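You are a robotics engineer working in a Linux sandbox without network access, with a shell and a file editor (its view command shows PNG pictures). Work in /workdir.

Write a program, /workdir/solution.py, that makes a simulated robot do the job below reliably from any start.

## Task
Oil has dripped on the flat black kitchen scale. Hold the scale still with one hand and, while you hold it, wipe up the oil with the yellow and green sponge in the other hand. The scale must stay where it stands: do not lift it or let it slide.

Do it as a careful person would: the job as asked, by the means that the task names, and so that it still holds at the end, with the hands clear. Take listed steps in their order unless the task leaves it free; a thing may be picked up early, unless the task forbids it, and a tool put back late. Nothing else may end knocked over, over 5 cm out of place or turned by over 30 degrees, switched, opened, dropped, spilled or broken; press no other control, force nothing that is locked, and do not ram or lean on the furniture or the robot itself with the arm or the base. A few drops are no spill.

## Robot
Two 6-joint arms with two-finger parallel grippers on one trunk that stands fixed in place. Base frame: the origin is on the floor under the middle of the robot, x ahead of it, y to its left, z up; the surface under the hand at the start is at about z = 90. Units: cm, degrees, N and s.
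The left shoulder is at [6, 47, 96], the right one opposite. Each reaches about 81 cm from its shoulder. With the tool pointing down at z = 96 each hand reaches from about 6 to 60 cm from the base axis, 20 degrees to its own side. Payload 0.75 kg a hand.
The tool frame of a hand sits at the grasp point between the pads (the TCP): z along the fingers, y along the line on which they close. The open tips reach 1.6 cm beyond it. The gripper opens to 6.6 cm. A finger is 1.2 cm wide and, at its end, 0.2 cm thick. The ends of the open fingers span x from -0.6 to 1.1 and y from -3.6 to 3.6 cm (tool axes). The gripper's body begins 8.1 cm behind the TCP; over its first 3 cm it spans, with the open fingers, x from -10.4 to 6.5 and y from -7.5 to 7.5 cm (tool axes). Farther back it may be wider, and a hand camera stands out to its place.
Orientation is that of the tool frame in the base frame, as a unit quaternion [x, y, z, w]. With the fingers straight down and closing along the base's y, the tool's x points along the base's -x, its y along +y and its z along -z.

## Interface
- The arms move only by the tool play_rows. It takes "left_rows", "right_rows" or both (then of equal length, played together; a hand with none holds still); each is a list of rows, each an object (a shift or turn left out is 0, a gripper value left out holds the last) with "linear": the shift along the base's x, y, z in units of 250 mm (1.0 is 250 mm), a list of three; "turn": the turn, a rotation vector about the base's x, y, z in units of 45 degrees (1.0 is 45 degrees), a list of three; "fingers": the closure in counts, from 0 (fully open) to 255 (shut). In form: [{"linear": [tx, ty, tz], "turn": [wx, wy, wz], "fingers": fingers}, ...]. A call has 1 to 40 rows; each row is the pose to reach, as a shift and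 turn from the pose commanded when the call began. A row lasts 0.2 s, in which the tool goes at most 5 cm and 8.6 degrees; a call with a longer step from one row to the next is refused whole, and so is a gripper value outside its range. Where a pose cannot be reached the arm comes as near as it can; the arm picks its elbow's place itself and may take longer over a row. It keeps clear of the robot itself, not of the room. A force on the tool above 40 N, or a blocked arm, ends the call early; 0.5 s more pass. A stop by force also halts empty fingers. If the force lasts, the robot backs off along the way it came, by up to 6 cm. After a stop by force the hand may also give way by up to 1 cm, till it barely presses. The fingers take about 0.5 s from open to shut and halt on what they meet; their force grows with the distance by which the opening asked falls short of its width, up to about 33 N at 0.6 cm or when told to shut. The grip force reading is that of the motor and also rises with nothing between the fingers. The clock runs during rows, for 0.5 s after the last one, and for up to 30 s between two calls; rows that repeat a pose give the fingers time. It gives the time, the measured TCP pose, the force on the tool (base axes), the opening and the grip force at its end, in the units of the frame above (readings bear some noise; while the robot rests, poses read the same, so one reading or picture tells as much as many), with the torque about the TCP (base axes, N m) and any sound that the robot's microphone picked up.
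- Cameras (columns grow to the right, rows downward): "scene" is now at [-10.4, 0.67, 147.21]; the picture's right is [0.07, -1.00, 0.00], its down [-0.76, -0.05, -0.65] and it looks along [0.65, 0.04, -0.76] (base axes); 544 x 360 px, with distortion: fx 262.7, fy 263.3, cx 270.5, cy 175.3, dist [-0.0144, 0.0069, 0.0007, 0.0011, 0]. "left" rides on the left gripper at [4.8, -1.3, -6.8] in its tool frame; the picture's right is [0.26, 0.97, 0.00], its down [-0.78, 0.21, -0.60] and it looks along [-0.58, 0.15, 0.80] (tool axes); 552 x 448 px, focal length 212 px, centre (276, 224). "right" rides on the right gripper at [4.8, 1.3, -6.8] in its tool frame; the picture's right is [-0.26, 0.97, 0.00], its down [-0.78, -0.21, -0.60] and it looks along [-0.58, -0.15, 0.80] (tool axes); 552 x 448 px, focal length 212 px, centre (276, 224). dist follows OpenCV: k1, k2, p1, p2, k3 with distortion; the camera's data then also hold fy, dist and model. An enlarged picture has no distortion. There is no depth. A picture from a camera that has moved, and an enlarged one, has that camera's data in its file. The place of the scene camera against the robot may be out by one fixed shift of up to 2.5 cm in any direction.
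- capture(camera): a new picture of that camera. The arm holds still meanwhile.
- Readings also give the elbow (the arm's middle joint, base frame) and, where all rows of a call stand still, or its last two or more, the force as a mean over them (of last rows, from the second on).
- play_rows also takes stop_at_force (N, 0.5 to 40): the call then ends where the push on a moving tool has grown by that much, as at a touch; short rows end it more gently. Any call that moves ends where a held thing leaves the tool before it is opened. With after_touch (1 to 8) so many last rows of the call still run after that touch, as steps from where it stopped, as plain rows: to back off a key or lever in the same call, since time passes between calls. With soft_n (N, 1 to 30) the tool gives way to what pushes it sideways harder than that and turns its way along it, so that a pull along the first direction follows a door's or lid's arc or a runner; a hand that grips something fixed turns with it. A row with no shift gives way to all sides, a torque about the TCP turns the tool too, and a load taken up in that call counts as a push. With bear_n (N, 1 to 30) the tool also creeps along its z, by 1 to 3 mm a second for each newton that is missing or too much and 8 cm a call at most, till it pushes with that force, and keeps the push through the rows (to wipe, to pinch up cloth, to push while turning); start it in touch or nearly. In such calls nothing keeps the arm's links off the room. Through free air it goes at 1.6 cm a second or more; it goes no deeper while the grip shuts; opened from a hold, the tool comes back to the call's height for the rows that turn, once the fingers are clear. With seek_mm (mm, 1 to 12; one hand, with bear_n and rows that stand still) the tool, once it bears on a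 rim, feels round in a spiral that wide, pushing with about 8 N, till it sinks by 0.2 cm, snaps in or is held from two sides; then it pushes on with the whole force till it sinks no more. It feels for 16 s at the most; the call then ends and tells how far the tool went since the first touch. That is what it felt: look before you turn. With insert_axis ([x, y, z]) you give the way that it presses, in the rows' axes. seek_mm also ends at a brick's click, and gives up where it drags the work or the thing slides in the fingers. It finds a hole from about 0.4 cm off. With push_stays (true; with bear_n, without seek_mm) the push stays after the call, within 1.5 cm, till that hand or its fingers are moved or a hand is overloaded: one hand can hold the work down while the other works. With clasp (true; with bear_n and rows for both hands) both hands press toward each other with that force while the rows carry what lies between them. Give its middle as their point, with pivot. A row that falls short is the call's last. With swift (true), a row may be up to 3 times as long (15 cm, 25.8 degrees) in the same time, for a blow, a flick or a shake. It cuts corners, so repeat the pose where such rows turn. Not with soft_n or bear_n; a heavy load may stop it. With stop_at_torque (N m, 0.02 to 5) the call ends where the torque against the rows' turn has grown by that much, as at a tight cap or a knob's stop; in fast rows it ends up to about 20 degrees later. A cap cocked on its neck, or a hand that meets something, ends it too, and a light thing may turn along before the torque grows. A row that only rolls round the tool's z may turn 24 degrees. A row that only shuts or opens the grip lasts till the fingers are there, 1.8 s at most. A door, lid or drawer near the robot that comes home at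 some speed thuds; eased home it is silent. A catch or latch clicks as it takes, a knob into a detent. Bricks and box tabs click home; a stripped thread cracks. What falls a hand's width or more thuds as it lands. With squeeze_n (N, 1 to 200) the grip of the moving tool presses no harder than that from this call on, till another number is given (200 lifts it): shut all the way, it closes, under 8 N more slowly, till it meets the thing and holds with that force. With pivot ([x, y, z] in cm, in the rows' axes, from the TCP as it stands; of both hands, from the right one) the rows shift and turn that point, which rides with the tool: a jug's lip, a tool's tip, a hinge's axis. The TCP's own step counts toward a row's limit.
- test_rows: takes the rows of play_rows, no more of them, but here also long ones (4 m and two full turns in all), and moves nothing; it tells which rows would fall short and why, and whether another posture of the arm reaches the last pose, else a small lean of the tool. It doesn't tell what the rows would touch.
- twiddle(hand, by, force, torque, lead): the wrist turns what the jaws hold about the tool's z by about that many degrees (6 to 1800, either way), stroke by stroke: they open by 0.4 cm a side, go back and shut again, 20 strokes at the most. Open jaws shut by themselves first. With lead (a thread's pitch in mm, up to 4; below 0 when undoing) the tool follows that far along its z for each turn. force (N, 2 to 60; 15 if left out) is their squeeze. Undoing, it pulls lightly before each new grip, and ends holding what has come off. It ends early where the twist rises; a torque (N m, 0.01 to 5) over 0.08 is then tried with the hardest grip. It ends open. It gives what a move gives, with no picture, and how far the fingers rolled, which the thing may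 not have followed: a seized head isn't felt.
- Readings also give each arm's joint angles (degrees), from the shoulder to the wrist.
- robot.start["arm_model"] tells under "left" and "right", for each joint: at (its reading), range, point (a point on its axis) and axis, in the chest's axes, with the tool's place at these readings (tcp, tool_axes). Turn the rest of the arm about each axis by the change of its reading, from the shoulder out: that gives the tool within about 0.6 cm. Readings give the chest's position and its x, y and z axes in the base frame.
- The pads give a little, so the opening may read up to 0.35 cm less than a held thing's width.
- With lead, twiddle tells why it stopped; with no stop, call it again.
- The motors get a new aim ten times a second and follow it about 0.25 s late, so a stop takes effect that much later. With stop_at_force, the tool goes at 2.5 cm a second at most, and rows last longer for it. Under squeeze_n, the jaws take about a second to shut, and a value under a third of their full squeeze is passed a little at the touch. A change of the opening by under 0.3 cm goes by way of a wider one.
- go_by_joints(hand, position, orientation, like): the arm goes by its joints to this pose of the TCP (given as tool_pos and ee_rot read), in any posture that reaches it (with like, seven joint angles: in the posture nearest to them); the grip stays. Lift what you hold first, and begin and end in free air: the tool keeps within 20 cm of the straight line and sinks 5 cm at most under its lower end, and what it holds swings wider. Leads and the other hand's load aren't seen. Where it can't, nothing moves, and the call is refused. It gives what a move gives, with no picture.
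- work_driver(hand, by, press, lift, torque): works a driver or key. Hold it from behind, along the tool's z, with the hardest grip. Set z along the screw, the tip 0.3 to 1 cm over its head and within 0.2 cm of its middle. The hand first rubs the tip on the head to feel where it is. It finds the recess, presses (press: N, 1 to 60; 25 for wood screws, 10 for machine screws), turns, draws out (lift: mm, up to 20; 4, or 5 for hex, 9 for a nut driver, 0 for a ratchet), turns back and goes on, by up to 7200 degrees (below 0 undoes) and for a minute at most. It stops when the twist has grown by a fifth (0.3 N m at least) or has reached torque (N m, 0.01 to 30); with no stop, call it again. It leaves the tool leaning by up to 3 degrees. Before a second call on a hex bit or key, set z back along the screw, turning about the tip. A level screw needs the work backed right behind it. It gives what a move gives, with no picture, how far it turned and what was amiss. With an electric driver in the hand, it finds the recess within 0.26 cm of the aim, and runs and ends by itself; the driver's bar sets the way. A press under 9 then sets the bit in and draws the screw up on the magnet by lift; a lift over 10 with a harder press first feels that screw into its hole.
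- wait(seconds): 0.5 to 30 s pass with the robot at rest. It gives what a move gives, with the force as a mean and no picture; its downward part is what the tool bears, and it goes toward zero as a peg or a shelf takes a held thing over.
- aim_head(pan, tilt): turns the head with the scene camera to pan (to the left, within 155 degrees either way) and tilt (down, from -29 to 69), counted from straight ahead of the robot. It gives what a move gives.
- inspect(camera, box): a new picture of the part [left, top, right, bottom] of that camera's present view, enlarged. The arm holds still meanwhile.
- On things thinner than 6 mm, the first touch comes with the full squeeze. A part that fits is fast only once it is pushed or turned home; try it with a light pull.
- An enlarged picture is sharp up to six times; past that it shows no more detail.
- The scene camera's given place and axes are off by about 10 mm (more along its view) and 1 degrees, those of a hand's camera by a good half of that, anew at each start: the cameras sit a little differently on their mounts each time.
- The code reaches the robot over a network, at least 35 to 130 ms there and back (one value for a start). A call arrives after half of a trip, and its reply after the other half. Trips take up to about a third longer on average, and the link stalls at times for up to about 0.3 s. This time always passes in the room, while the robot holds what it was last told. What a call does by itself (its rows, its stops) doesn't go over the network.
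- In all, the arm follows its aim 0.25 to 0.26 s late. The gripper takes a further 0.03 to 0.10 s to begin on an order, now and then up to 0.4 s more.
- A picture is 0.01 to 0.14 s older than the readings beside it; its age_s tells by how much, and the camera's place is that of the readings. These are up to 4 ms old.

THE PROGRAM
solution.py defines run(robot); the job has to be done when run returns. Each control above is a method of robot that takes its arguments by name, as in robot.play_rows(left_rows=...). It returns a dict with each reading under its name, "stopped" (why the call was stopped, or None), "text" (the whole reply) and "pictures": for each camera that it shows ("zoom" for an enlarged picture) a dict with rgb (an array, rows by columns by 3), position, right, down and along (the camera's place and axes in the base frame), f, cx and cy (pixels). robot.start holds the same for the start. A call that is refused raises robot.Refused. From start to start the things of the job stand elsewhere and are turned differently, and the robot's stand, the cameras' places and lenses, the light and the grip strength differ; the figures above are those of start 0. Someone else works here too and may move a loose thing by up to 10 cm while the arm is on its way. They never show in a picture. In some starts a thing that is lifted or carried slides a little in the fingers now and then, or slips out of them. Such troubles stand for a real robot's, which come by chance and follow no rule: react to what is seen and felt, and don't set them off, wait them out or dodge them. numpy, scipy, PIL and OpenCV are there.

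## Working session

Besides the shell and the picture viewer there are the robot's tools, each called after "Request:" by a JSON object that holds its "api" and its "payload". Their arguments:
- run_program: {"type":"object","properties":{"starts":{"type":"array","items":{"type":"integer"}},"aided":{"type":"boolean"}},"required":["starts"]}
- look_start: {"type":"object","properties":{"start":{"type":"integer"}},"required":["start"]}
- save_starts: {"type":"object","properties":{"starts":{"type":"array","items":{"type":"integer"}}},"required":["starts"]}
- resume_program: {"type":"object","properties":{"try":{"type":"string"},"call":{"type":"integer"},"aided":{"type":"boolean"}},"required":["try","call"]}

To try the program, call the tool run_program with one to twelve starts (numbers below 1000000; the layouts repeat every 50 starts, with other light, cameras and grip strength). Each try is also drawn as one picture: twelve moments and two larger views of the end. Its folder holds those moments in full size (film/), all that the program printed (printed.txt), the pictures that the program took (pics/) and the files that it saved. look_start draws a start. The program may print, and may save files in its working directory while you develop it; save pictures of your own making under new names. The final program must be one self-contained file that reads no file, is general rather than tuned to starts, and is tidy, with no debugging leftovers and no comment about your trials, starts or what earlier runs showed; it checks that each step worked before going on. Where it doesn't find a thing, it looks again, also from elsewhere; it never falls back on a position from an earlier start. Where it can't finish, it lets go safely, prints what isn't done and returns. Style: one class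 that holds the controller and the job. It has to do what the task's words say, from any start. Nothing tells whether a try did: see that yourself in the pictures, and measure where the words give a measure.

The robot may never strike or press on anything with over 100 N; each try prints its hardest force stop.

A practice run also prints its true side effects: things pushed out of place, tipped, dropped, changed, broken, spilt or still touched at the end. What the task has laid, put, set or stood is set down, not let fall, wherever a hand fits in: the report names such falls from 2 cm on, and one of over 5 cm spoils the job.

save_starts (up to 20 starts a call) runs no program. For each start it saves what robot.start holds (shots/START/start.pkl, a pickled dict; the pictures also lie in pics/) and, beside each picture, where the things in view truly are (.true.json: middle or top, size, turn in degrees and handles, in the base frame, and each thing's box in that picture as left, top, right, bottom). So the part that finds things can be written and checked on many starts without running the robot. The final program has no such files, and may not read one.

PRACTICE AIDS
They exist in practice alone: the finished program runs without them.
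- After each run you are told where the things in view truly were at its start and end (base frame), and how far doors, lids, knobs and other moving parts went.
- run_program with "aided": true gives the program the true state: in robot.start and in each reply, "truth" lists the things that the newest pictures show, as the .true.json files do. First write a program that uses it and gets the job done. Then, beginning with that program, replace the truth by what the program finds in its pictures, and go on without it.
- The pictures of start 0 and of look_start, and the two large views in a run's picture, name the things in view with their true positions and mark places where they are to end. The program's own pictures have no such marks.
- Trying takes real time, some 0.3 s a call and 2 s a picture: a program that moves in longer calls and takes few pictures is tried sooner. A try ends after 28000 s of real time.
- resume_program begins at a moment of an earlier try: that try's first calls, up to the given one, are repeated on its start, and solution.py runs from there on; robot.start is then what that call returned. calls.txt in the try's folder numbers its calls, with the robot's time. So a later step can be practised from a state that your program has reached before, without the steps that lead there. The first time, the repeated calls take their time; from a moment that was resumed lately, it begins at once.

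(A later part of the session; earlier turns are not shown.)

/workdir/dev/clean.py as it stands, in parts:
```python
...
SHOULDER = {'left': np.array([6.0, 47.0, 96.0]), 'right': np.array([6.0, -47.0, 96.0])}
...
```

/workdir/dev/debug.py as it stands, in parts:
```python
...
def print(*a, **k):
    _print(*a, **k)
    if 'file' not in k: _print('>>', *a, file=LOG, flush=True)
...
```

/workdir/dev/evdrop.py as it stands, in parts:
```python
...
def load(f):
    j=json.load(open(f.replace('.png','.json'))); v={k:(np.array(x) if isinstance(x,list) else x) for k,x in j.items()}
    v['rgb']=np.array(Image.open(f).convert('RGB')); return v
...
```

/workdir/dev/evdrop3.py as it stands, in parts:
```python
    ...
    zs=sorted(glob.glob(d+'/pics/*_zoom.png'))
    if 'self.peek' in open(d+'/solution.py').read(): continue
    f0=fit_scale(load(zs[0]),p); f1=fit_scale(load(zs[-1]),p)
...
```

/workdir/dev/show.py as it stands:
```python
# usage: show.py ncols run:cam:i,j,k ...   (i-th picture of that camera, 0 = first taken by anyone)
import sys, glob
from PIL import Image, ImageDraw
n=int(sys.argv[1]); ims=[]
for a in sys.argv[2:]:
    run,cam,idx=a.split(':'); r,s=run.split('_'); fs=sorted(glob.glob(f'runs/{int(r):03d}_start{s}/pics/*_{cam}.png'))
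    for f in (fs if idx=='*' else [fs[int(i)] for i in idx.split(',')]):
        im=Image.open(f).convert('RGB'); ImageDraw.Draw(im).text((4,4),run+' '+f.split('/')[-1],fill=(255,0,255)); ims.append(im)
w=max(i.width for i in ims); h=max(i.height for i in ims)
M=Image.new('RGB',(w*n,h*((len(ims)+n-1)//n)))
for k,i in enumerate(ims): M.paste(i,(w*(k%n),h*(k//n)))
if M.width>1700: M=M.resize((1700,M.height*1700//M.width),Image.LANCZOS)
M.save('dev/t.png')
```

```bash
cd /workdir && cat dev/exp_free.py; for r in 24 25 26 27 28 29 30 31; do d=$(ls -d runs/0${r}_*); echo "== $d"; cat $d/printed.txt | cut -c1-200 | head -20; done; cat dev/cyc.py | head -60
```

```text
import numpy as np
from scipy.spatial.transform import Rotation as Rot
def run(robot):
    s = robot.start
    R = Rot.from_quat(s['right_ee_rot']); left = R.apply([0, 1, 0]); ahead = np.cross(left, [0, 0, 1.]); up = np.array([0, 0, 1.])
    def go(name, way, **k):
        r = robot.play_rows(right_rows=[{'linear': (np.array(a) / 25.).tolist(), 'turn': (np.array(b) / 45.).tolist()} for a, b in way], **k)
        t = r['truth']; t = {x['name']: x for x in (t['things'] if isinstance(t, dict) else t)}.get('sponge')
        print(name, np.round(r['right_tool_pos'], 1), t and (t['centre'], t['top_z']), r['stopped'] or '')
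    O = np.zeros(3)
    robot.capture(camera='right')
    go('still', [(O, O)] * 2)
    MOVES
== runs/024_start84
still [ 39.5 -19.   95.9] ([39.5, -17.9, 92.8], 95.6) 
yaw [ 39.6 -18.9  95.7] ([39.6, -18.0, 92.8], 95.5) 
roll [ 39.5 -19.   95.6] ([39.6, -18.0, 92.1], 94.3) 
rise [ 39.5 -19.   96.6] ([40.0, -18.0, 92.7], 95.4) 
rise [ 39.5 -18.9  97.7] ([41.3, -18.0, 91.6], 93.2) 
rise [ 39.5 -18.9  98.8] ([41.3, -18.0, 91.6], 93.2) 
rise [ 39.5 -18.8 100.2] ([41.3, -18.0, 91.6], 93.2) 
== runs/025_start78
still [ 37.4 -27.4  96.6] ([37.5, -27.9, 92.8], 95.7) 
yaw [ 37.3 -27.7  96.4] ([37.4, -28.2, 92.8], 95.5) 
roll [ 37.4 -27.4  95.7] ([37.8, -27.8, 91.6], 93.2) 
rise [ 37.2 -27.5  96.8] ([37.8, -27.8, 91.6], 93.2) 
rise [ 37.3 -27.5  98.2] ([37.8, -27.8, 91.6], 93.2) 
rise [ 37.4 -27.5  99.7] ([37.8, -27.8, 91.6], 93.2) 
rise [ 37.4 -27.4 101.2] ([37.8, -27.8, 91.6], 93.2) 
== runs/026_start84
still [ 39.5 -19.   95.9] ([39.5, -17.9, 92.8], 95.6) 
rise [ 39.4 -18.9  96.7] ([39.6, -17.9, 93.3], 96.5) 
rise [ 39.4 -18.9  97.8] ([40.8, -17.5, 91.7], 93.4) 
rise [ 39.4 -18.9  99. ] ([41.0, -17.5, 91.6], 93.2) 
rise [ 39.6 -18.8 100.5] ([41.0, -17.5, 91.6], 93.2) 
== runs/027_start78
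still [ 37.4 -27.4  96.6] ([37.5, -27.9, 92.8], 95.7) 
rise [ 37.3 -27.6  97.1] ([37.1, -28.0, 93.2], 96.3) 
rise [ 37.3 -27.6  98.2] ([36.7, -28.2, 93.8], 97.5) 
rise [ 37.4 -27.5  99.8] ([35.0, -28.5, 91.6], 93.2) 
rise [ 37.5 -27.5 101.2] ([35.0, -28.5, 91.6], 93.2) 
== runs/028_start28
still [ 37.7 -27.5  96.5] ([37.9, -28.1, 93.0], 96.0) 
rise [ 37.6 -27.6  97.1] ([37.6, -28.0, 93.4], 96.8) 
rise [ 37.6 -27.5  98.2] ([37.2, -28.3, 94.0], 97.8) 
rise [ 37.7 -27.4  99.5] ([37.3, -28.2, 95.3], 99.1) 
rise [ 37.8 -27.4 101. ] ([37.3, -28.2, 96.8], 100.6) 
== runs/029_start28
still [ 37.7 -27.5  96.5] ([37.9, -28.1, 93.0], 96.0) 
roll [ 37.7 -27.4  95.6] ([38.4, -27.9, 91.6], 93.2) 
roll [ 37.7 -27.4  95.5] ([38.4, -27.9, 91.6], 93.2) 
roll [ 37.6 -27.4  95.4] ([38.4, -27.8, 91.6], 93.2) 
rise [ 37.5 -27.6  97.3] ([38.4, -27.8, 91.6], 93.2) 
rise [ 37.7 -27.5  99.8] ([38.4, -27.8, 91.6], 93.2) 
== runs/030_start62
still [ 38.2 -12.1  96. ] ([38.7, -11.9, 93.9], 97.8) 
roll [ 37.9 -12.1  95.8] ([38.9, -11.8, 91.6], 93.2) 
roll [ 37.9 -12.1  95.7] ([39.0, -11.8, 91.6], 93.2) 
roll [ 38.  -12.1  95.7] ([39.1, -11.8, 91.6], 93.2) 
rise [ 38.  -12.1  97.3] ([39.1, -11.8, 91.6], 93.2) 
rise [ 38.1 -12.   99.5] ([39.1, -11.8, 91.6], 93.2) 
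== runs/031_start84
still [ 39.5 -19.   95.9] ([39.5, -17.9, 92.8], 95.6) 
roll [ 39.3 -18.9  95.6] ([39.6, -17.1, 91.6], 93.2) 
roll [ 39.4 -19.   95.6] ([39.7, -17.2, 91.6], 93.2) 
roll [ 39.2 -19.   95.6] ([39.8, -17.2, 91.6], 93.2) 
rise [ 39.4 -18.9  97.4] ([39.8, -17.2, 91.6], 93.2) 
rise [ 39.4 -18.9  99.2] ([39.8, -17.2, 91.6], 93.2) 
import sys,glob,re
for d in sorted(glob.glob(f'/workdir/runs/{int(sys.argv[1]):03d}_*')):
    print('##',d.split('/')[-1]); T=None; line=''
    for l in open(d+'/log.txt'):
        if 'T sponge' in l:
            m=re.search(r'\[(.*)\] top (\S+) yaw (\S+)',l); T=[*map(float,m.group(1).split(',')),float(m.group(2)),float(m.group(3))]; mx=max(mx,T[3]) if line else 0
        elif '== cycle' in l:
            if line: print(line,'| end',T,'max',mx)
            line=' '.join(l.split()[2:7]).replace('side ','s').replace('tilt ','t')+f" tw {float(l.split()[-1]):.0f}"; mx=0; T0=T
        elif 'tip beside' in l or 'tip (-0.7' in l or 'tip deep' in l:
            v=re.search(r'\[(.*)\]',l).group(1).split(); line+=f' | {float(v[1]):.1f},{float(v[2]):.1f}'
            if 'beside' not in l: line+=f" mv {((T[0]-T0[0])**2+(T[1]-T0[1])**2)**.5:.1f} dy {(T[4]-T0[4]+90)%180-90:.0f}"
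        elif 'sponge_roll' in l: line+=f" max {mx} roll {l.split()[1][:4]}"
        elif 'tip down' in l:
            v=re.search(r'\[(.*)\]',l).group(1).split(); line+=f' | d {float(v[2]):.1f} c {T[2]} top {T[3]}'
        elif 'opened' in l: line+=f' -> {T[3]}'; mx=0
    print(line,'| end',T,'max',mx)
```

```bash
cd /workdir && cat > dev/exp_free2.py <<'E'
import numpy as np
from scipy.spatial.transform import Rotation as Rot
def run(robot):
    S = {'s': robot.start}
    R = Rot.from_quat(robot.start['right_ee_rot']); left = R.apply([0, 1, 0]); ahead = np.cross(left, [0, 0, 1.]); up = np.array([0, 0, 1.])
    def show(name, r):
        t = r['truth']; t = {x['name']: x for x in (t['things'] if isinstance(t, dict) else t)}.get('sponge')
        p = np.array(r['right_tool_pos']); Q = Rot.from_quat(r['right_ee_rot'])
        tips = [np.round(p + Q.apply([0.2, s * r['right_finger_gap'] / 2, 1.6]), 1).tolist() for s in (1, -1)]
        print(name, 'tips', tips, t and (t['centre'], t['top_z']), r['stopped'] or '')
    def go(name, way, pic=False, **k):
        rows = [{'linear': (np.array(w[0]) / 25.).tolist(), 'turn': (np.array(w[1]) / 45.).tolist(), **({'fingers': w[2]} if len(w) > 2 else {})} for w in way]
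        r = robot.play_rows(right_rows=rows, **k); S['s'] = r
        show(name, r)
        if pic: robot.capture(camera='right')
    def rise():
        for _ in range(3): go('rise', [(up * t, O) for t in (0.7, 1.4, 2, 2)])
    O = np.zeros(3)
    robot.capture(camera='right')
    go('still', [(O, O)] * 2)
MOVES
E
cat > dev/ex.sh <<'E'
#!/bin/sh
cd /workdir; python - "$1" <<'P'
import sys,textwrap
open('solution.py','w').write(open('dev/exp_free2.py').read().replace('MOVES',textwrap.indent(sys.argv[1],'    ')))
P
E
chmod +x dev/ex.sh; dev/ex.sh "
go('down', [(-up*t, O) for t in (0.5,1,1.5,1.5)], True)
go('down', [(-up*t, O) for t in (0.5,1,1)], True)
rise(); robot.capture(camera='right')"; grep -n "" runs/036_start45/calls.txt | sed -n 285,305p
```

```text
285:285 429.3 s play_rows
286:286 431.3 s play_rows
287:287 432.2 s play_rows
288:288 433.6 s play_rows
289:289 435.2 s play_rows
290:290 436.8 s play_rows
291:291 436.9 s capture
292:292 439.7 s play_rows
293:293 439.8 s capture
294:294 442.6 s play_rows
295:295 442.7 s capture
296:296 445.5 s play_rows
297:297 446.9 s play_rows
298:298 446.9 s capture
299:299 448.1 s play_rows
300:300 451.1 s play_rows
301:301 452.2 s aim_head
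302:302 452.3 s capture
303:303 453.6 s aim_head
304:304 453.7 s capture
305:305 455.2 s aim_head
```

Request:
{"api": "resume_program", "payload": {"try": "036_start49", "call": 67, "aided": true}}

```text
start 49: the program ran to its end; ended at 108 s after 10 calls; force stops 0; side effects: kitchen scale is still touched; picture: runs/037_start49/film.png
truly, at the start (base frame, cm): sponge middle [33.7, -32.5, 91.6]; kitchen scale middle [42.7, 1.7, 90.9], turned -12.0 degrees; kitchen scale tare button middle [46.3, -7.9, 91.9], slid to -0.0 (shut 0.0, open 0.2); cordless stick blender middle [67.5, -43.5, 108.5], turned -90.0 degrees; saucepan of soap batter middle [68.5, -36.5, 96.3], turned -90.0 degrees; jug of lye solution middle [64.0, 25.0, 97.2], turned 110.0 degrees
truly, at the end (base frame, cm): sponge middle [33.7, -33.0, 91.6]; kitchen scale middle [42.8, 1.6, 90.9], turned -12.0 degrees; kitchen scale tare button middle [46.3, -8.0, 91.9], slid to -0.0 (shut 0.0, open 0.2); jug of lye solution middle [64.0, 25.0, 97.2], turned 110.0 degrees; splash goggles middle [56.6, 44.1, 91.9], turned -87.0 degrees; saucepan of soap batter middle [68.5, -36.5, 96.3], turned -90.0 degrees; cordless stick blender middle [67.5, -43.5, 108.5], turned -90.0 degrees; lab beaker middle [80.0, 5.2, 94.7], turned -90.0 degrees
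truly, parts that move: kitchen scale tare button slides from 0 (shut) to 2 (open) mm: -0 at the start, -0 to -0 on the way, -0 at the end
still tips [[34.8, -29.3, 94.6], [31.2, -34.8, 94.4]] ([33.7, -33.2, 92.7], 95.2) 
down tips [[34.9, -29.3, 93.2], [31.2, -34.8, 93.0]] ([33.7, -32.9, 91.8], 93.5) 
down tips [[34.9, -29.3, 92.2], [31.3, -34.8, 92.0]] ([33.8, -32.9, 91.6], 93.2) 
rise tips [[34.7, -29.5, 93.0], [31.0, -35.0, 92.9]] ([33.7, -33.0, 91.6], 93.2) 
rise tips [[34.6, -29.5, 94.9], [31.0, -35.0, 94.9]] ([33.7, -33.0, 91.6], 93.2) 
rise tips [[34.7, -29.4, 96.8], [31.1, -34.9, 96.8]] ([33.7, -33.0, 91.6], 93.2)
```

```bash
cd /workdir && for r in 021_start56 021_start62 022_start28 022_start36 023_start63 023_start78 023_start84 034_start124 035_start113; do echo == $r; grep -E "^[0-9]+ .* r \[.*gap 6.[4-6]" -B2 runs/$r/log.txt | grep -E "^[0-9]+ [0-9.]+ (let_go|set_down)" | cut -c1-110 | head -4; done; head -3 runs/028_start28/calls.txt runs/030_start62/calls.txt runs/024_start84/calls.txt runs/025_start78/calls.txt
```

```text
== 021_start56
57 77.2 set_down<return_sponge r [ 34.3  -16.01  96.41] st 47.0 F [1.0, 1.3, 4.2] gap 6.59 0.0 H  
== 021_start62
55 77.5 set_down<return_sponge r [ 38.21 -12.09  96.05] st 50.6 F [-1.4, -2.0, 4.0] gap 6.6 0.0 H  
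57 81.0 set_down<return_sponge r [ 38.17 -12.05  95.87] st 50.5 F [-1.4, -0.5, 4.0] gap 4.22 5.5 H  
58 82.6 set_down<return_sponge r [ 38.17 -12.06  95.83] st 50.5 F [-1.5, -1.3, 2.9] gap 6.6 0.1 H  
== 022_start28
58 81.2 set_down<return_sponge r [ 37.76 -27.5   96.45] st 42.7 F [0.2, -0.3, 3.7] gap 6.55 0.1 H  
60 85.5 set_down<return_sponge r [ 37.72 -27.52  96.4 ] st 42.7 F [3.1, 0.6, 1.4] gap 1.44 0.2 H stopped in ro
95 136.1 set_down<return_sponge r [ 37.66 -27.63  96.29] st 42.6 F [4.2, 2.9, 0.3] gap 6.59 0.1 H  
== 022_start36
57 82.1 set_down<return_sponge r [ 38.74 -16.75  96.28] st 48.7 F [10.3, 11.1, 1.5] gap 6.61 0.0 H  
59 87.2 set_down<return_sponge r [ 38.74 -16.77  96.24] st 48.6 F [12.3, 12.6, 1.5] gap 0.0 25.8 H  
60 88.9 set_down<return_sponge r [ 38.77 -16.79  96.28] st 48.6 F [4.6, 2.3, -4.1] gap 6.61 0.2 H  
62 94.2 set_down<return_sponge r [ 38.72 -16.8   96.24] st 48.5 F [4.6, 3.6, -3.7] gap 0.0 25.6 H  
== 023_start63
91 124.5 let_go<set_down<return_sponge r [44.22 -8.02 96.61] st 55.1 F [-3.2, -2.4, 1.9] gap 6.6 0.1 H  
93 129.8 let_go<set_down<return_sponge r [44.23 -8.03 96.52] st 55.1 F [-8.5, -8.5, -1.3] gap 0.0 25.2 H  
94 131.5 let_go<set_down<return_sponge r [44.23 -8.03 96.51] st 55.1 F [-7.6, -8.7, -1.0] gap 6.6 0.1 H  
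== 023_start78
94 134.6 let_go<set_down<return_sponge r [ 37.44 -27.44  96.6 ] st 42.9 F [3.5, 2.2, 4.8] gap 6.61 0.0 H  
96 139.9 let_go<set_down<return_sponge r [ 37.41 -27.42  96.53] st 42.8 F [-1.2, -0.5, 2.6] gap 0.0 29.1 H  
97 141.7 let_go<set_down<return_sponge r [ 37.41 -27.43  96.52] st 42.8 F [-0.2, -0.3, 2.4] gap 6.58 0.1 H  
136 196.1 let_go<set_down<return_sponge r [ 37.49 -27.48  96.57] st 42.9 F [1.7, -0.6, -1.1] gap 6.61 0.0 H  
== 023_start84
88 133.7 let_go<set_down<return_sponge r [ 39.53 -18.93  95.88] st 47.7 F [0.4, -1.3, 3.4] gap 6.6 0.1 H  
90 137.9 let_go<set_down<return_sponge r [ 39.41 -18.96  95.65] st 47.6 F [4.2, 4.2, 2.4] gap 1.77 0.0 H stopp
91 139.8 let_go<set_down<return_sponge r [ 39.4  -18.97  95.63] st 47.6 F [5.0, 3.7, 3.6] gap 6.6 0.0 H  
127 191.2 let_go<set_down<return_sponge r [ 39.68 -18.9   95.7 ] st 47.9 F [-0.2, -1.5, 3.3] gap 6.58 0.0 H  
== 034_start124
81 127.1 let_go<set_down<return_sponge r [43.86 -9.64 95.82] st 55.9 F [0.2, -0.2, 1.1] gap 6.6 0.0 H  
83 130.0 let_go<set_down<return_sponge r [43.58 -9.7  96.01] st 55.7 F [-19.3, -16.6, -6.8] gap 6.6 0.1 H  
== 035_start113
44 58.6 let_go<set_down<take_sponge r [46.26 -7.78 95.66] st 53.6 F [-1.8, -2.3, 3.3] gap 6.58 0.0 H  
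46 61.8 let_go<set_down<take_sponge r [46.14 -7.94 94.84] st 53.5 F [-11.6, -13.3, -5.5] gap 6.58 0.0 H  
106 152.6 let_go<set_down<return_sponge r [44.32 -9.85 96.03] st 54.0 F [12.8, 11.2, 3.9] gap 6.6 0.2 H  
==> runs/028_start28/calls.txt <==
1 2.5 s play_rows
2 2.6 s capture
3 4.7 s play_rows

==> runs/030_start62/calls.txt <==
1 2.4 s play_rows
2 2.5 s capture
3 5.2 s play_rows

==> runs/024_start84/calls.txt <==
1 2.4 s play_rows
2 2.5 s capture
3 5.3 s play_rows

==> runs/025_start78/calls.txt <==
1 2.4 s play_rows
2 2.4 s capture
3 4.8 s play_rows
```

```bash
cd /workdir && python - <<'E'
import glob,re,numpy as np
rows=[]
for f in glob.glob('runs/0[23]*/log.txt'):
    for l in open(f):
        m=re.match(r'\d+ \S+ (\S+) ([lr]) \[.*?\] st (\S+) F \[(.*?)\]',l)
        if m: rows.append((float(m.group(3)),np.linalg.norm([float(x) for x in m.group(4).split(',')]),m.group(1),f.split('/')[1],m.group(2)))
for lo in np.arange(53,61,0.5):
    r=[x for x in rows if lo<=x[0]<lo+.5]
    if r:
        b=max(r,key=lambda x:x[1]); print(lo,len(r),'max %.1f'%b[1],b[2:], 'p90 %.1f'%np.percentile([x[1] for x in r],90))
E
```

```text
53.0 90 max 25.2 ('press<wipe_round', '034_start124', 'r') p90 23.7
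53.5 65 max 27.7 ('move<rise<stand_by', '033_start37', 'r') p90 23.4
54.0 76 max 26.2 ('move<rise<stand_by', '033_start39', 'r') p90 24.7
54.5 86 max 27.3 ('press<wipe_round', '033_start55', 'r') p90 25.5
55.0 91 max 31.2 ('move<rise<stand_by', '033_start82', 'r') p90 26.2
55.5 42 max 29.5 ('move<rise<stand_by', '022_start35', 'r') p90 28.0
56.0 16 max 27.5 ('move<rise<park', '023_start63', 'r') p90 26.8
56.5 21 max 31.5 ('sink<set_down<return_sponge', '033_start55', 'r') p90 28.6
57.0 10 max 32.6 ('move<set_down<return_sponge', '033_start55', 'r') p90 30.6
57.5 5 max 30.6 ('move<rise<set_down', '021_start74', 'r') p90 30.4
58.0 10 max 34.9 ('move<set_down<return_sponge', '033_start55', 'r') p90 33.7
58.5 4 max 33.0 ('move<rise<park', '033_start55', 'r') p90 32.5
59.0 1 max 30.3 ('move<rise<park', '034_start100', 'r') p90 30.3
```

Request:
{"api": "save_starts", "payload": {"starts": [40,41,42,43,44,45,46,47,48,49]}}

```text
shots/40: start.pkl, pics/000_scene.true.json, pics/000_right.true.json, pics/000_left.true.json
shots/41: start.pkl, pics/000_scene.true.json, pics/000_right.true.json, pics/000_left.true.json
shots/42: start.pkl, pics/000_scene.true.json, pics/000_right.true.json, pics/000_left.true.json
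shots/43: start.pkl, pics/000_scene.true.json, pics/000_right.true.json, pics/000_left.true.json
shots/44: start.pkl, pics/000_scene.true.json, pics/000_right.true.json, pics/000_left.true.json
shots/45: start.pkl, pics/000_scene.true.json, pics/000_right.true.json, pics/000_left.true.json
shots/46: start.pkl, pics/000_scene.true.json, pics/000_right.true.json, pics/000_left.true.json
shots/47: start.pkl, pics/000_scene.true.json, pics/000_right.true.json, pics/000_left.true.json
shots/48: start.pkl, pics/000_scene.true.json, pics/000_right.true.json, pics/000_left.true.json
shots/49: start.pkl, pics/000_scene.true.json, pics/000_right.true.json, pics/000_left.true.json
```

```bash
cd /workdir && python - <<'E'
import json,glob,numpy as np,sys
sys.path.insert(0,'dev')
import clean as S
for k in range(50):
    T={}
    for f in glob.glob(f'shots/{k}/pics/*.true.json'):
        T.update({t['name']:t for t in json.load(open(f))['things']})
    sp=np.array(T['sponge']['centre']);sc=np.array(T['kitchen scale']['centre'])
    off=None
    for n,p in (('jug of lye solution',(64,30)),('probe thermometer',(58,-92.1)),('cordless stick blender',(67.5,-38.5)),('splash goggles',(56.6,49.1))):
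        if n in T: off=np.round(np.array(T[n]['centre'][:2])-p)
    d=lambda h,p:np.linalg.norm((p-S.SHOULDER[h])[:2])
    print(k,off,'scale',sc[:2],'sponge',sp[:2],'R: oil %.0f sp %.0f  L: oil %.0f sp %.0f'%(d('right',sc),d('right',sp),d('left',sc),d('left',sp)))
E
```

```text
0 [0. 5.] scale [43. 10.] sponge [47.  -7.9] R: oil 68 sp 57  L: oil 52 sp 69
1 [0. 5.] scale [43. 10.] sponge [42.6 -6.5] R: oil 68 sp 55  L: oil 52 sp 65
2 [0. 0.] scale [42.   3.3] sponge [ 46.9 -18.8] R: oil 62 sp 50  L: oil 57 sp 77
3 [ 0. -5.] scale [43.  0.] sponge [ 30.5 -15.8] R: oil 60 sp 40  L: oil 60 sp 67
4 [0. 0.] scale [43.6  4.4] sponge [ 34.5 -13.1] R: oil 64 sp 44  L: oil 57 sp 67
5 [0. 5.] scale [41.3  9.6] sponge [ 44.9 -11.5] R: oil 67 sp 53  L: oil 51 sp 70
6 [0. 0.] scale [41.6  4.5] sponge [ 33.4 -15.6] R: oil 63 sp 42  L: oil 55 sp 68
7 [0. 0.] scale [42.8  7. ] sponge [ 41.4 -10.7] R: oil 65 sp 51  L: oil 54 sp 68
8 [ 0. -5.] scale [44.5  0.1] sponge [ 37.6 -24.1] R: oil 61 sp 39  L: oil 61 sp 78
9 [0. 0.] scale [43.  5.] sponge [ 29.  -17.4] R: oil 64 sp 37  L: oil 56 sp 68
10 None scale [48.  5.] sponge [ 39.8 -15.8] R: oil 67 sp 46  L: oil 59 sp 71
11 None scale [42.  11.1] sponge [ 33.8 -22.9] R: oil 68 sp 37  L: oil 51 sp 75
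12 [0. 0.] scale [43.8  5.3] sponge [ 38.5 -13.3] R: oil 65 sp 47  L: oil 56 sp 69
13 [0. 5.] scale [43.9 10.1] sponge [46.7 -8.6] R: oil 69 sp 56  L: oil 53 sp 69
14 [0. 5.] scale [44.2  8.9] sponge [ 29.5 -15.4] R: oil 68 sp 39  L: oil 54 sp 67
15 [0. 0.] scale [44.6  4.1] sponge [ 46.9 -13.2] R: oil 64 sp 53  L: oil 58 sp 73
16 [ 0. -5.] scale [43.1 -1. ] sponge [ 45.8 -24.6] R: oil 59 sp 46  L: oil 61 sp 82
17 [0. 0.] scale [44.2  5. ] sponge [ 39.9 -27.4] R: oil 65 sp 39  L: oil 57 sp 82
18 [ 0. -5.] scale [42.9  1.3] sponge [ 30.8 -23. ] R: oil 61 sp 35  L: oil 59 sp 74
19 [0. 0.] scale [41.9  4. ] sponge [ 27.7 -19.4] R: oil 62 sp 35  L: oil 56 sp 70
20 [0. 0.] scale [43.9  5.6] sponge [ 34.  -26.9] R: oil 65 sp 34  L: oil 56 sp 79
21 [ 0. -5.] scale [44.  -1.1] sponge [ 40.1 -33.3] R: oil 60 sp 37  L: oil 61 sp 87
22 None scale [42.   9.3] sponge [27.2 -9.2] R: oil 67 sp 43  L: oil 52 sp 60
23 [5. 5.] scale [49.1 10.5] sponge [ 42.4 -19.8] R: oil 72 sp 45  L: oil 56 sp 76
24 [0. 0.] scale [43.  5.] sponge [ 44.9 -10. ] R: oil 64 sp 54  L: oil 56 sp 69
25 [0. 0.] scale [44.4  5.6] sponge [ 45.8 -23.9] R: oil 65 sp 46  L: oil 56 sp 81
26 [ 5. -5.] scale [46.8 -0.4] sponge [ 39.  -25.5] R: oil 62 sp 39  L: oil 63 sp 80
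27 [0. 0.] scale [43.  5.] sponge [ 40.7 -20.5] R: oil 64 sp 44  L: oil 56 sp 76
28 [0. 0.] scale [43.  5.] sponge [ 36.9 -26.7] R: oil 64 sp 37  L: oil 56 sp 80
29 [ 0. -5.] scale [41.6 -0.4] sponge [ 27.2 -22.3] R: oil 59 sp 33  L: oil 59 sp 72
30 [0. 0.] scale [43.4  3.4] sponge [ 34.8 -19.4] R: oil 63 sp 40  L: oil 57 sp 72
31 [0. 5.] scale [42.7  9.3] sponge [ 43.9 -17.1] R: oil 67 sp 48  L: oil 53 sp 74
32 [5. 5.] scale [48.5 10. ] sponge [ 45. -22.] R: oil 71 sp 46  L: oil 56 sp 79
33 None scale [49.1  5.8] sponge [ 39.  -16.7] R: oil 68 sp 45  L: oil 60 sp 72
34 [0. 0.] scale [43.6  5.6] sponge [ 40.2 -19.7] R: oil 65 sp 44  L: oil 56 sp 75
35 [0. 5.] scale [44.6 11. ] sponge [ 41.7 -15.2] R: oil 70 sp 48  L: oil 53 sp 72
36 [0. 0.] scale [42.9  6.9] sponge [ 37.8 -16.7] R: oil 65 sp 44  L: oil 54 sp 71
37 [0. 0.] scale [41.3  5.6] sponge [ 40.6 -19.5] R: oil 63 sp 44  L: oil 54 sp 75
38 [0. 0.] scale [43.2  3.5] sponge [ 28.6 -19.8] R: oil 63 sp 35  L: oil 57 sp 71
39 [0. 0.] scale [43.  5.] sponge [ 38.6 -28.3] R: oil 64 sp 38  L: oil 56 sp 82
40 [ 0. 20.] scale [44.4 25. ] sponge [44.6 -8.1] R: oil 82 sp 55  L: oil 44 sp 67
41 [ 0. -5.] scale [41.7 -0.9] sponge [ 41.9 -25.7] R: oil 58 sp 42  L: oil 60 sp 81
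42 [0. 0.] scale [44.1  4.5] sponge [ 27.7 -17.3] R: oil 64 sp 37  L: oil 57 sp 68
43 None scale [46.6  6.2] sponge [ 47.5 -19. ] R: oil 67 sp 50  L: oil 58 sp 78
44 [5. 5.] scale [46.8 10.4] sponge [ 42.5 -22.6] R: oil 70 sp 44  L: oil 55 sp 79
45 [5. 0.] scale [48.3  4.1] sponge [ 51.6 -15.7] R: oil 66 sp 55  L: oil 60 sp 78
46 None scale [46.9  0. ] sponge [ 38.5 -33.1] R: oil 62 sp 35  L: oil 62 sp 86
47 [0. 0.] scale [42.3  3.6] sponge [ 47.8 -27.7] R: oil 62 sp 46  L: oil 57 sp 86
48 [0. 0.] scale [44.4  6. ] sponge [ 29.1 -22.9] R: oil 65 sp 33  L: oil 56 sp 74
49 [ 0. -5.] scale [42.7  1.7] sponge [ 33.7 -32.5] R: oil 61 sp 31  L: oil 58 sp 84
```

```bash
cd /workdir && python dev/show.py 3 36_40:zoom:0,3,-1 36_41:zoom:-1 36_42:zoom:-1 36_43:zoom:-1 36_44:zoom:-1 36_45:zoom:-1 36_46:zoom:-1 36_47:zoom:-1 36_48:zoom:-1 36_49:zoom:-1; cat runs/036_start41/calls.txt | tail -16 | tr '\n' ';'
```

```text
56 84.0 s inspect;57 85.1 s play_rows;58 86.7 s play_rows;59 88.4 s play_rows;60 89.8 s play_rows;61 91.1 s play_rows;62 92.7 s play_rows;63 92.7 s capture;64 94.1 s play_rows;65 95.1 s play_rows;66 95.1 s capture;67 97.1 s play_rows;68 98.5 s play_rows;69 101.8 s play_rows;70 103.0 s play_rows;71 105.4 s play_rows;
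```

View /workdir/dev/t.png

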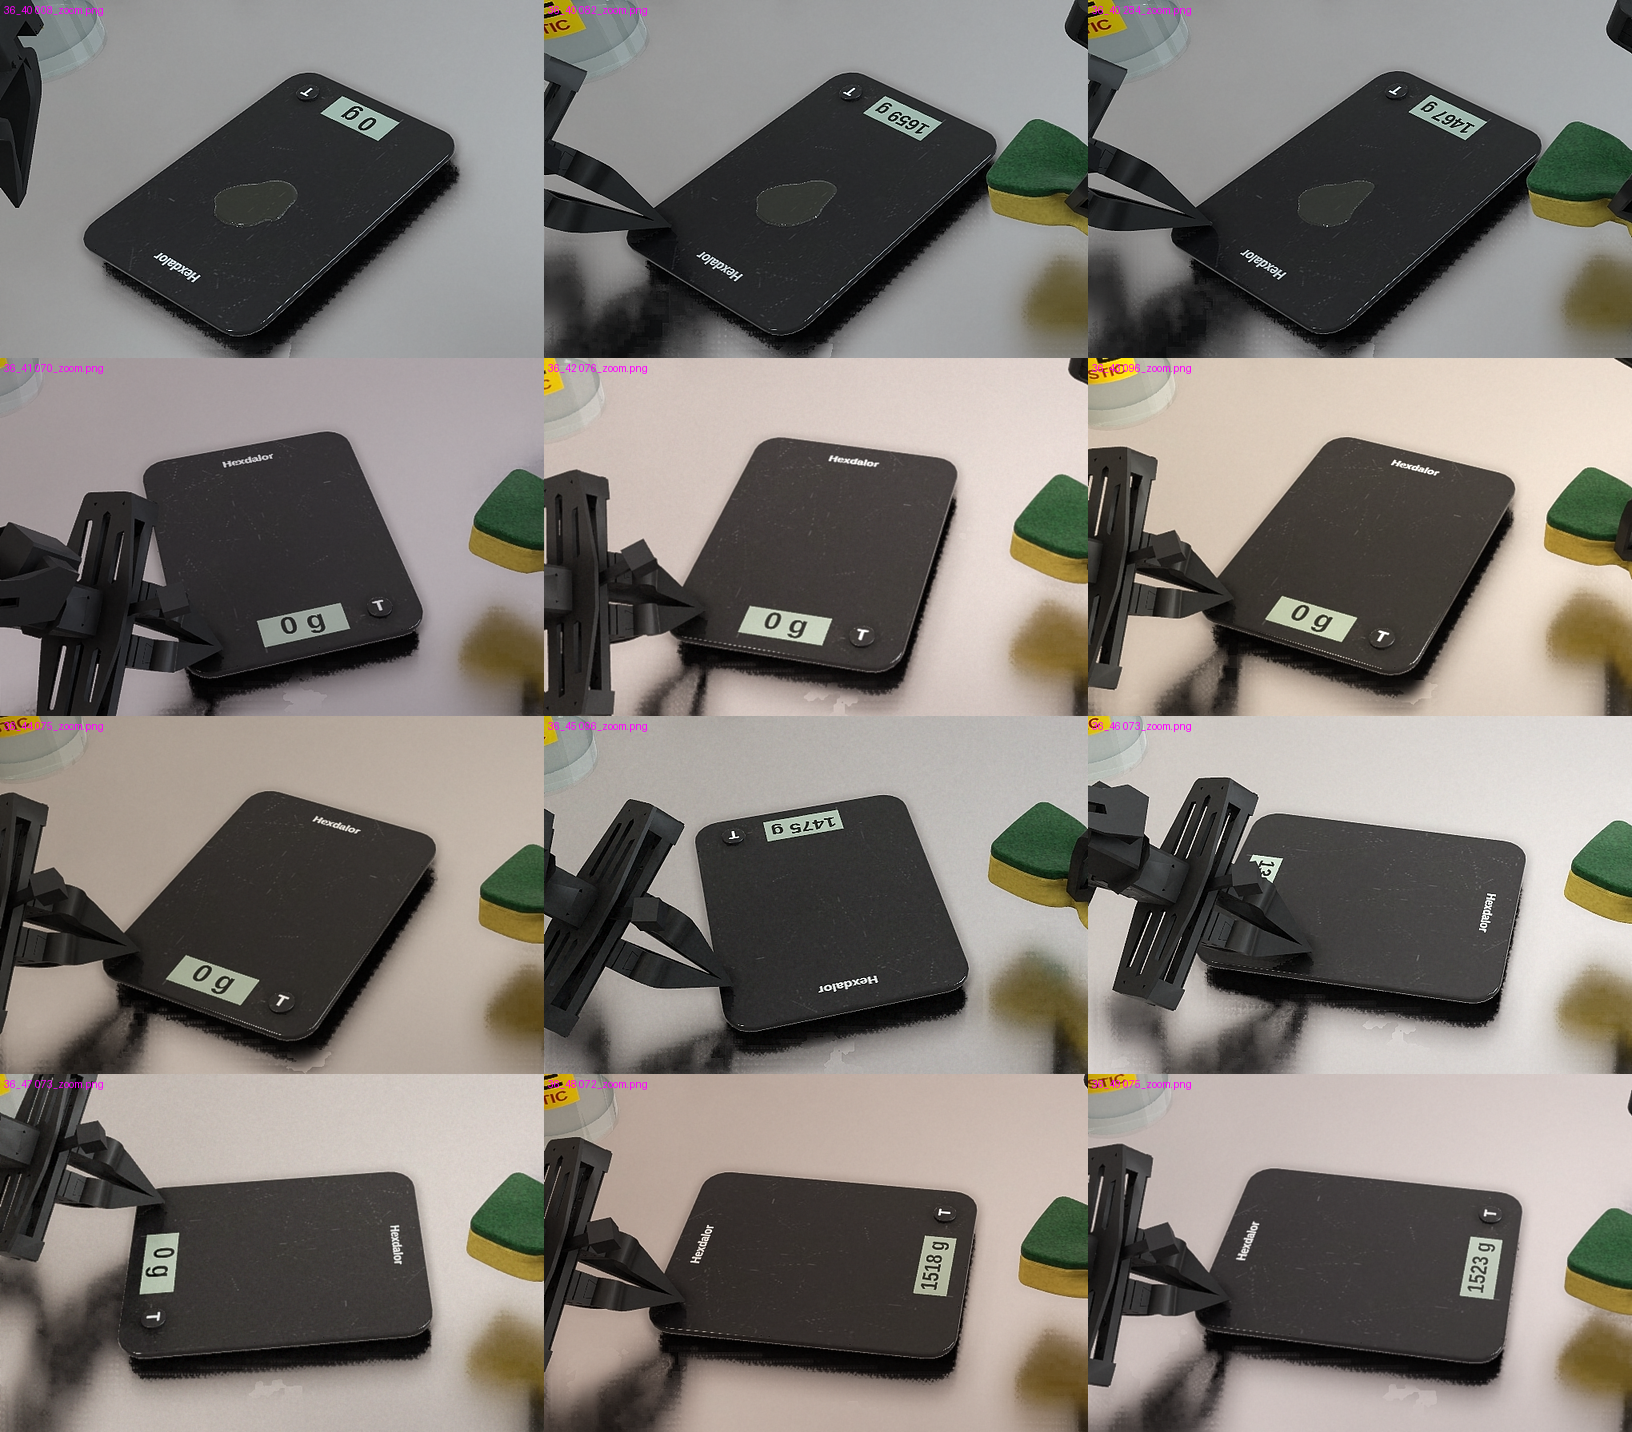

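```bash
cd /workdir && dev/ex.sh "
go('side', [(np.array([-0.3,0.5,0])*t, O) for t in (2,4,6,6)])
go('down', [(-up*t, O) for t in (1,2,3,4,4.6,4.6)])
go('open', [(O, O, 0)]*4)
go('down', [(-up*t, O) for t in (0.3,0.3)])
rise(); rise(); robot.capture(camera='right'); print(S['s']['text'])"
```

```text
(no output)
```

Request:
{"api": "resume_program", "payload": {"try": "036_start41", "call": 56, "aided": true}}

```text
start 41: the program ran to its end; ended at 100 s after 13 calls; force stops 0; side effects: kitchen scale is still touched; sponge is still touched; picture: runs/039_start41/film.png
truly, at the start (base frame, cm): sponge middle [41.9, -25.7, 91.6]; kitchen scale middle [41.7, -0.9, 90.9], turned -80.0 degrees; kitchen scale tare button middle [34.2, -7.8, 91.9], slid to -0.0 (shut 0.0, open 0.2); jug of lye solution middle [64.0, 25.0, 97.2], turned 110.0 degrees; cordless stick blender middle [67.5, -43.5, 108.5], turned -90.0 degrees
truly, at the end (base frame, cm): sponge middle [33.6, -16.9, 99.5]; kitchen scale middle [41.9, -0.9, 90.9], turned -79.0 degrees; kitchen scale tare button middle [34.5, -7.9, 91.9], slid to -0.0 (shut 0.0, open 0.2); jug of lye solution middle [64.0, 25.0, 97.2], turned 110.0 degrees; cordless stick blender middle [67.5, -43.5, 108.5], turned -90.0 degrees; saucepan of soap batter middle [68.5, -36.4, 96.3], turned -90.0 degrees
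truly, parts that move: kitchen scale tare button slides from 0 (shut) to 2 (open) mm: -0 at the start, -0 to -0 on the way, -0 at the end
still tips [[33.4, -19.6, 96.5], [36.2, -21.8, 96.5]] ([35.5, -19.6, 96.9], 98.6) 
side tips [[31.3, -17.0, 96.4], [34.1, -19.3, 96.4]] ([33.4, -17.0, 96.8], 98.5) 
down tips [[31.6, -16.6, 92.4], [34.3, -18.9, 92.4]] ([33.5, -16.5, 92.8], 94.7) 
open tips [[30.3, -15.6, 92.4], [35.5, -19.7, 92.4]] ([33.3, -16.4, 91.6], 93.2) 
down tips [[30.4, -15.6, 92.1], [35.5, -19.8, 92.1]] ([33.4, -16.4, 91.6], 93.2) 
rise tips [[30.0, -16.0, 92.2], [35.2, -20.1, 92.3]] ([33.4, -16.5, 91.6], 93.2) 
rise tips [[30.1, -16.0, 94.2], [35.2, -20.1, 94.2]] ([33.4, -16.7, 92.0], 93.9) 
rise tips [[30.2, -15.9, 96.3], [35.3, -20.0, 96.3]] ([33.3, -16.9, 93.6], 96.0) 
rise tips [[30.2, -15.8, 98.2], [35.4, -20.0, 98.2]] ([33.4, -16.9, 95.5], 98.0) 
rise tips [[30.3, -15.8, 100.2], [35.4, -20.0, 100.2]] ([33.5, -16.9, 97.5], 100.0) 
rise tips [[30.4, -15.7, 102.2], [35.5, -19.9, 102.2]] ([33.6, -16.9, 99.5], 102.0) 
time: 99.7
left_tool_pos: [30.98, 4.04, 93.37]
left_ee_rot: [-0.523, 0.772, -0.358, -0.038]
left_contact_force: [-3.0, 3.2, 15.5]
left_still pressing with: 10
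left_wrist_torque: [0.05, 0.07, 0.0]
left_finger_gap: 0.0
left_grip_force: 22.6
left_joint angles: [59.1, 10.1, 0.0, 113.0, 7.4, 14.8, 120.8]
left_elbow: [11.71, 37.51, 124.48]
right_tool_pos: [32.5, -18.33, 103.68]
right_ee_rot: [-0.415, 0.869, 0.115, 0.244]
right_contact_force: [2.1, 0.5, -10.1]
right_wrist_torque: [0.37, -0.23, 0.01]
right_finger_gap: 6.6
right_grip_force: 0.0
right_joint angles: [46.0, -12.6, 0.0, 113.7, 3.3, 47.7, -6.6]
right_elbow: [5.49, -47.5, 126.6]
right joints allow a turn about the tool's z of: [180.0, -170.0]
chest position: [-0.01, 0.0, 96.0]
chest axes: [[1.0, 0.0, 0.0002], [0.0, 1.0, 0.0], [-0.0002, 0.0, 1.0]]
head pan, tilt: [-5.0, 47.0]
```

```bash
cd /workdir && ls runs | tail -6 && tail -14 runs/039_start41/calls.txt && ls runs/039_start41/pics | tail -4 && python dev/show.py 2 39_41:right:-2,-1
```

```text
036_start46
036_start47
036_start48
036_start49
037_start49
039_start41
56 84.0 s inspect
57 84.1 s capture
58 85.1 s play_rows
59 86.4 s play_rows
60 88.2 s play_rows
61 90.6 s play_rows
62 91.5 s play_rows
63 92.9 s play_rows
64 94.3 s play_rows
65 95.6 s play_rows
66 97.0 s play_rows
67 98.3 s play_rows
68 99.7 s play_rows
69 99.7 s capture
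072_right.json
072_right.png
087_right.json
087_right.png
```

View /workdir/dev/t.png

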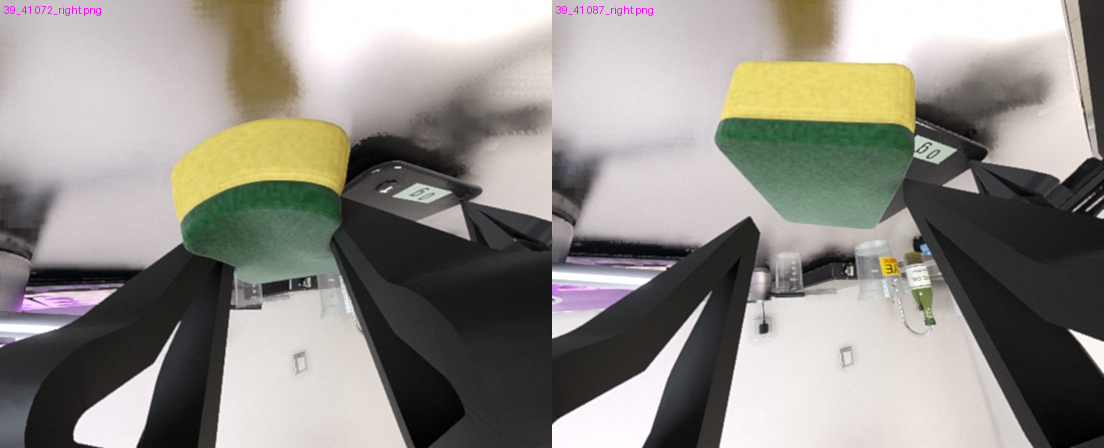

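```bash
cd /workdir && dev/ex.sh "
go('down', [(-up*t, O) for t in (0.5,1,1.5,2,2)], True)
go('down', [(-up*t, O) for t in (0.5,1,1.5,2,2)], True)
go('down', [(-up*t, O) for t in (0.5,1,1)], True)
rise(); rise(); robot.capture(camera='right')"
```

```text
(no output)
```

Request:
{"api": "resume_program", "payload": {"try": "039_start41", "call": 65, "aided": true}}

```text
start 41: the program ran to its end; ended at 109 s after 15 calls; force stops 0; side effects: kitchen scale is still touched; sponge is still touched; picture: runs/040_start41/film.png
truly, at the start (base frame, cm): sponge middle [41.9, -25.7, 91.6]; kitchen scale middle [41.7, -0.9, 90.9], turned -80.0 degrees; kitchen scale tare button middle [34.2, -7.8, 91.9], slid to -0.0 (shut 0.0, open 0.2); jug of lye solution middle [64.0, 25.0, 97.2], turned 110.0 degrees; cordless stick blender middle [67.5, -43.5, 108.5], turned -90.0 degrees
truly, at the end (base frame, cm): sponge middle [33.5, -16.4, 100.2]; kitchen scale middle [41.9, -0.9, 90.9], turned -79.0 degrees; kitchen scale tare button middle [34.5, -7.9, 91.9], slid to -0.0 (shut 0.0, open 0.2); jug of lye solution middle [64.0, 25.0, 97.2], turned 110.0 degrees; cordless stick blender middle [67.5, -43.5, 108.5], turned -90.0 degrees; saucepan of soap batter middle [68.5, -36.4, 96.3], turned -90.0 degrees
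truly, parts that move: kitchen scale tare button slides from 0 (shut) to 2 (open) mm: -0 at the start, -0 to -0 on the way, -0 at the end
still tips [[30.2, -15.9, 96.3], [35.3, -20.0, 96.3]] ([33.3, -16.9, 93.6], 96.1) 
down tips [[30.4, -15.7, 96.0], [35.6, -19.9, 96.1]] ([33.5, -16.8, 93.3], 95.8) 
down tips [[30.5, -15.7, 94.0], [35.6, -19.8, 94.1]] ([33.7, -16.7, 91.9], 93.7) 
down tips [[30.4, -15.7, 93.1], [35.5, -19.9, 93.1]] ([33.7, -16.6, 91.7], 93.3) 
rise tips [[30.2, -16.0, 93.3], [35.3, -20.1, 93.4]] ([33.6, -16.5, 91.6], 93.2) 
rise tips [[30.2, -16.0, 95.3], [35.3, -20.1, 95.3]] ([33.3, -16.6, 92.5], 95.0) 
rise tips [[30.2, -15.9, 97.2], [35.3, -20.1, 97.3]] ([33.2, -16.6, 94.2], 97.0) 
rise tips [[30.3, -15.8, 99.2], [35.4, -19.9, 99.3]] ([33.3, -16.5, 96.2], 99.0) 
rise tips [[30.3, -15.8, 101.2], [35.5, -19.9, 101.3]] ([33.4, -16.5, 98.2], 101.0) 
rise tips [[30.4, -15.7, 103.3], [35.6, -19.8, 103.3]] ([33.6, -16.4, 100.2], 103.0)
```

```bash
cd /workdir && dev/ex.sh "
go('down', [(-up*t, O) for t in (0.5,1,1.5,2,2)])
go('down', [(-up*t, O) for t in (0.5,1,1.5,2,2)])
go('down', [(-up*t, O) for t in (0.5,0.9,0.9)], True)
rise(); rise(); robot.capture(camera='right')"
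```

```text
(no output)
```

Request:
{"api": "resume_program", "payload": {"try": "039_start41", "call": 64, "aided": true}}

```text
start 41: the program ran to its end; ended at 108 s after 13 calls; force stops 0; side effects: kitchen scale is still touched; picture: runs/041_start41/film.png
truly, at the start (base frame, cm): sponge middle [41.9, -25.7, 91.6]; kitchen scale middle [41.7, -0.9, 90.9], turned -80.0 degrees; kitchen scale tare button middle [34.2, -7.8, 91.9], slid to -0.0 (shut 0.0, open 0.2); jug of lye solution middle [64.0, 25.0, 97.2], turned 110.0 degrees; cordless stick blender middle [67.5, -43.5, 108.5], turned -90.0 degrees
truly, at the end (base frame, cm): sponge middle [33.6, -16.5, 91.6]; kitchen scale middle [41.9, -0.9, 90.9], turned -79.0 degrees; kitchen scale tare button middle [34.5, -7.9, 91.9], slid to -0.0 (shut 0.0, open 0.2); jug of lye solution middle [64.0, 25.0, 97.2], turned 110.0 degrees; saucepan of soap batter middle [68.5, -36.4, 96.3], turned -90.0 degrees; cordless stick blender middle [67.5, -43.5, 108.5], turned -90.0 degrees
truly, parts that move: kitchen scale tare button slides from 0 (shut) to 2 (open) mm: -0 at the start, -0 to -0 on the way, -0 at the end
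still tips [[30.1, -16.0, 94.3], [35.2, -20.1, 94.3]] ([33.4, -16.7, 92.0], 94.0) 
down tips [[30.4, -15.7, 94.1], [35.5, -19.9, 94.1]] ([33.6, -16.5, 91.9], 93.7) 
down tips [[30.4, -15.7, 92.0], [35.5, -19.8, 92.1]] ([33.7, -16.5, 91.6], 93.2) 
down tips [[30.4, -15.6, 91.1], [35.6, -19.8, 91.2]] ([33.7, -16.4, 91.6], 93.2) 
rise tips [[30.1, -16.0, 91.4], [35.2, -20.2, 91.4]] ([33.6, -16.5, 91.6], 93.2) 
rise tips [[30.1, -16.0, 93.4], [35.2, -20.1, 93.4]] ([33.6, -16.5, 91.6], 93.2) 
rise tips [[30.1, -16.0, 95.3], [35.3, -20.1, 95.4]] ([33.6, -16.5, 91.6], 93.2) 
rise tips [[30.2, -15.9, 97.3], [35.4, -20.0, 97.3]] ([33.6, -16.5, 91.6], 93.2) 
rise tips [[30.3, -15.8, 99.4], [35.4, -19.9, 99.4]] ([33.6, -16.5, 91.6], 93.2) 
rise tips [[30.3, -15.7, 101.3], [35.5, -19.9, 101.3]] ([33.6, -16.5, 91.6], 93.2)
```

```bash
cd /workdir && cat >> dev/exp_free2.py <<'E'
E
python - <<'E'
p='/workdir/dev/exp_free2.py'; s=open(p).read()
s=s.replace("    O = np.zeros(3)\n","""    def tipz():
        r = S['s']; return (np.array(r['right_tool_pos']) + Rot.from_quat(r['right_ee_rot']).apply([0.2, 0, 1.6]))[2]
    def to(z, pic=False):
        for _ in range(5):
            d = z - tipz()
            if abs(d) < 0.3: break
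            go('to', [(up * d * 0.85 * t, O) for t in (1 / 3, 2 / 3, 1, 1)])
        if pic: robot.capture(camera='right')
    def rock(a=14): go('rock', [(O, ahead * a * t) for t in (.5, 1, 1, .5, 0, -.5, -1, -1, -.5, 0, 0)])
    O = np.zeros(3)
""")
open(p,'w').write(s)
E
dev/ex.sh "
to(90.9, True)
to(92.6, True)
to(94.5, True)"
```

```text
(no output)
```

Request:
{"api": "resume_program", "payload": {"try": "021_start62", "call": 55, "aided": true}}

```text
start 62: the program ran to its end; ended at 89 s after 12 calls; force stops 0; side effects: kitchen scale is still touched; picture: runs/042_start62/film.png
truly, at the start (base frame, cm): sponge middle [38.5, -13.3, 91.6]; kitchen scale middle [43.8, 5.3, 90.9], turned 86.0 degrees; kitchen scale tare button middle [52.7, 10.2, 91.9], slid to -0.0 (shut 0.0, open 0.2); cordless stick blender middle [67.5, -38.5, 108.5], turned -90.0 degrees; jug of lye solution middle [64.0, 30.0, 97.2], turned 110.0 degrees; saucepan of soap batter middle [68.5, -31.4, 96.3], turned -90.0 degrees
truly, at the end (base frame, cm): sponge middle [38.5, -11.5, 91.6]; kitchen scale middle [43.9, 5.2, 90.9], turned 86.0 degrees; kitchen scale tare button middle [52.8, 10.2, 91.9], slid to -0.0 (shut 0.0, open 0.2); jug of lye solution middle [64.0, 30.0, 97.2], turned 110.0 degrees; saucepan of soap batter middle [68.5, -31.4, 96.3], turned -90.0 degrees; splash goggles middle [56.6, 49.1, 91.9], turned -87.0 degrees; cordless stick blender middle [67.5, -38.5, 108.5], turned -90.0 degrees; lab beaker middle [80.0, 10.2, 94.7], turned -90.0 degrees
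truly, parts that move: kitchen scale tare button slides from 0 (shut) to 2 (open) mm: -0 at the start, -0 to -0 on the way, -0 at the end
still tips [[35.1, -11.5, 94.2], [41.5, -13.0, 94.6]] ([38.7, -11.9, 93.9], 97.8) 
to tips [[35.0, -11.5, 91.3], [41.4, -13.0, 91.7]] ([38.8, -11.3, 91.6], 93.2) 
to tips [[35.0, -11.4, 90.8], [41.4, -12.9, 91.2]] ([38.7, -11.3, 91.6], 93.2) 
to tips [[34.8, -11.6, 91.0], [41.2, -13.2, 91.4]] ([38.5, -11.4, 91.7], 93.4) 
to tips [[34.8, -11.7, 91.8], [41.2, -13.2, 92.1]] ([38.5, -11.4, 92.1], 94.3) 
to tips [[34.8, -11.7, 92.2], [41.2, -13.2, 92.5]] ([38.5, -11.5, 91.6], 93.2) 
to tips [[34.8, -11.6, 93.6], [41.2, -13.1, 93.9]] ([38.5, -11.5, 91.6], 93.2) 
to tips [[34.8, -11.6, 94.1], [41.2, -13.1, 94.3]] ([38.5, -11.5, 91.6], 93.2)
```

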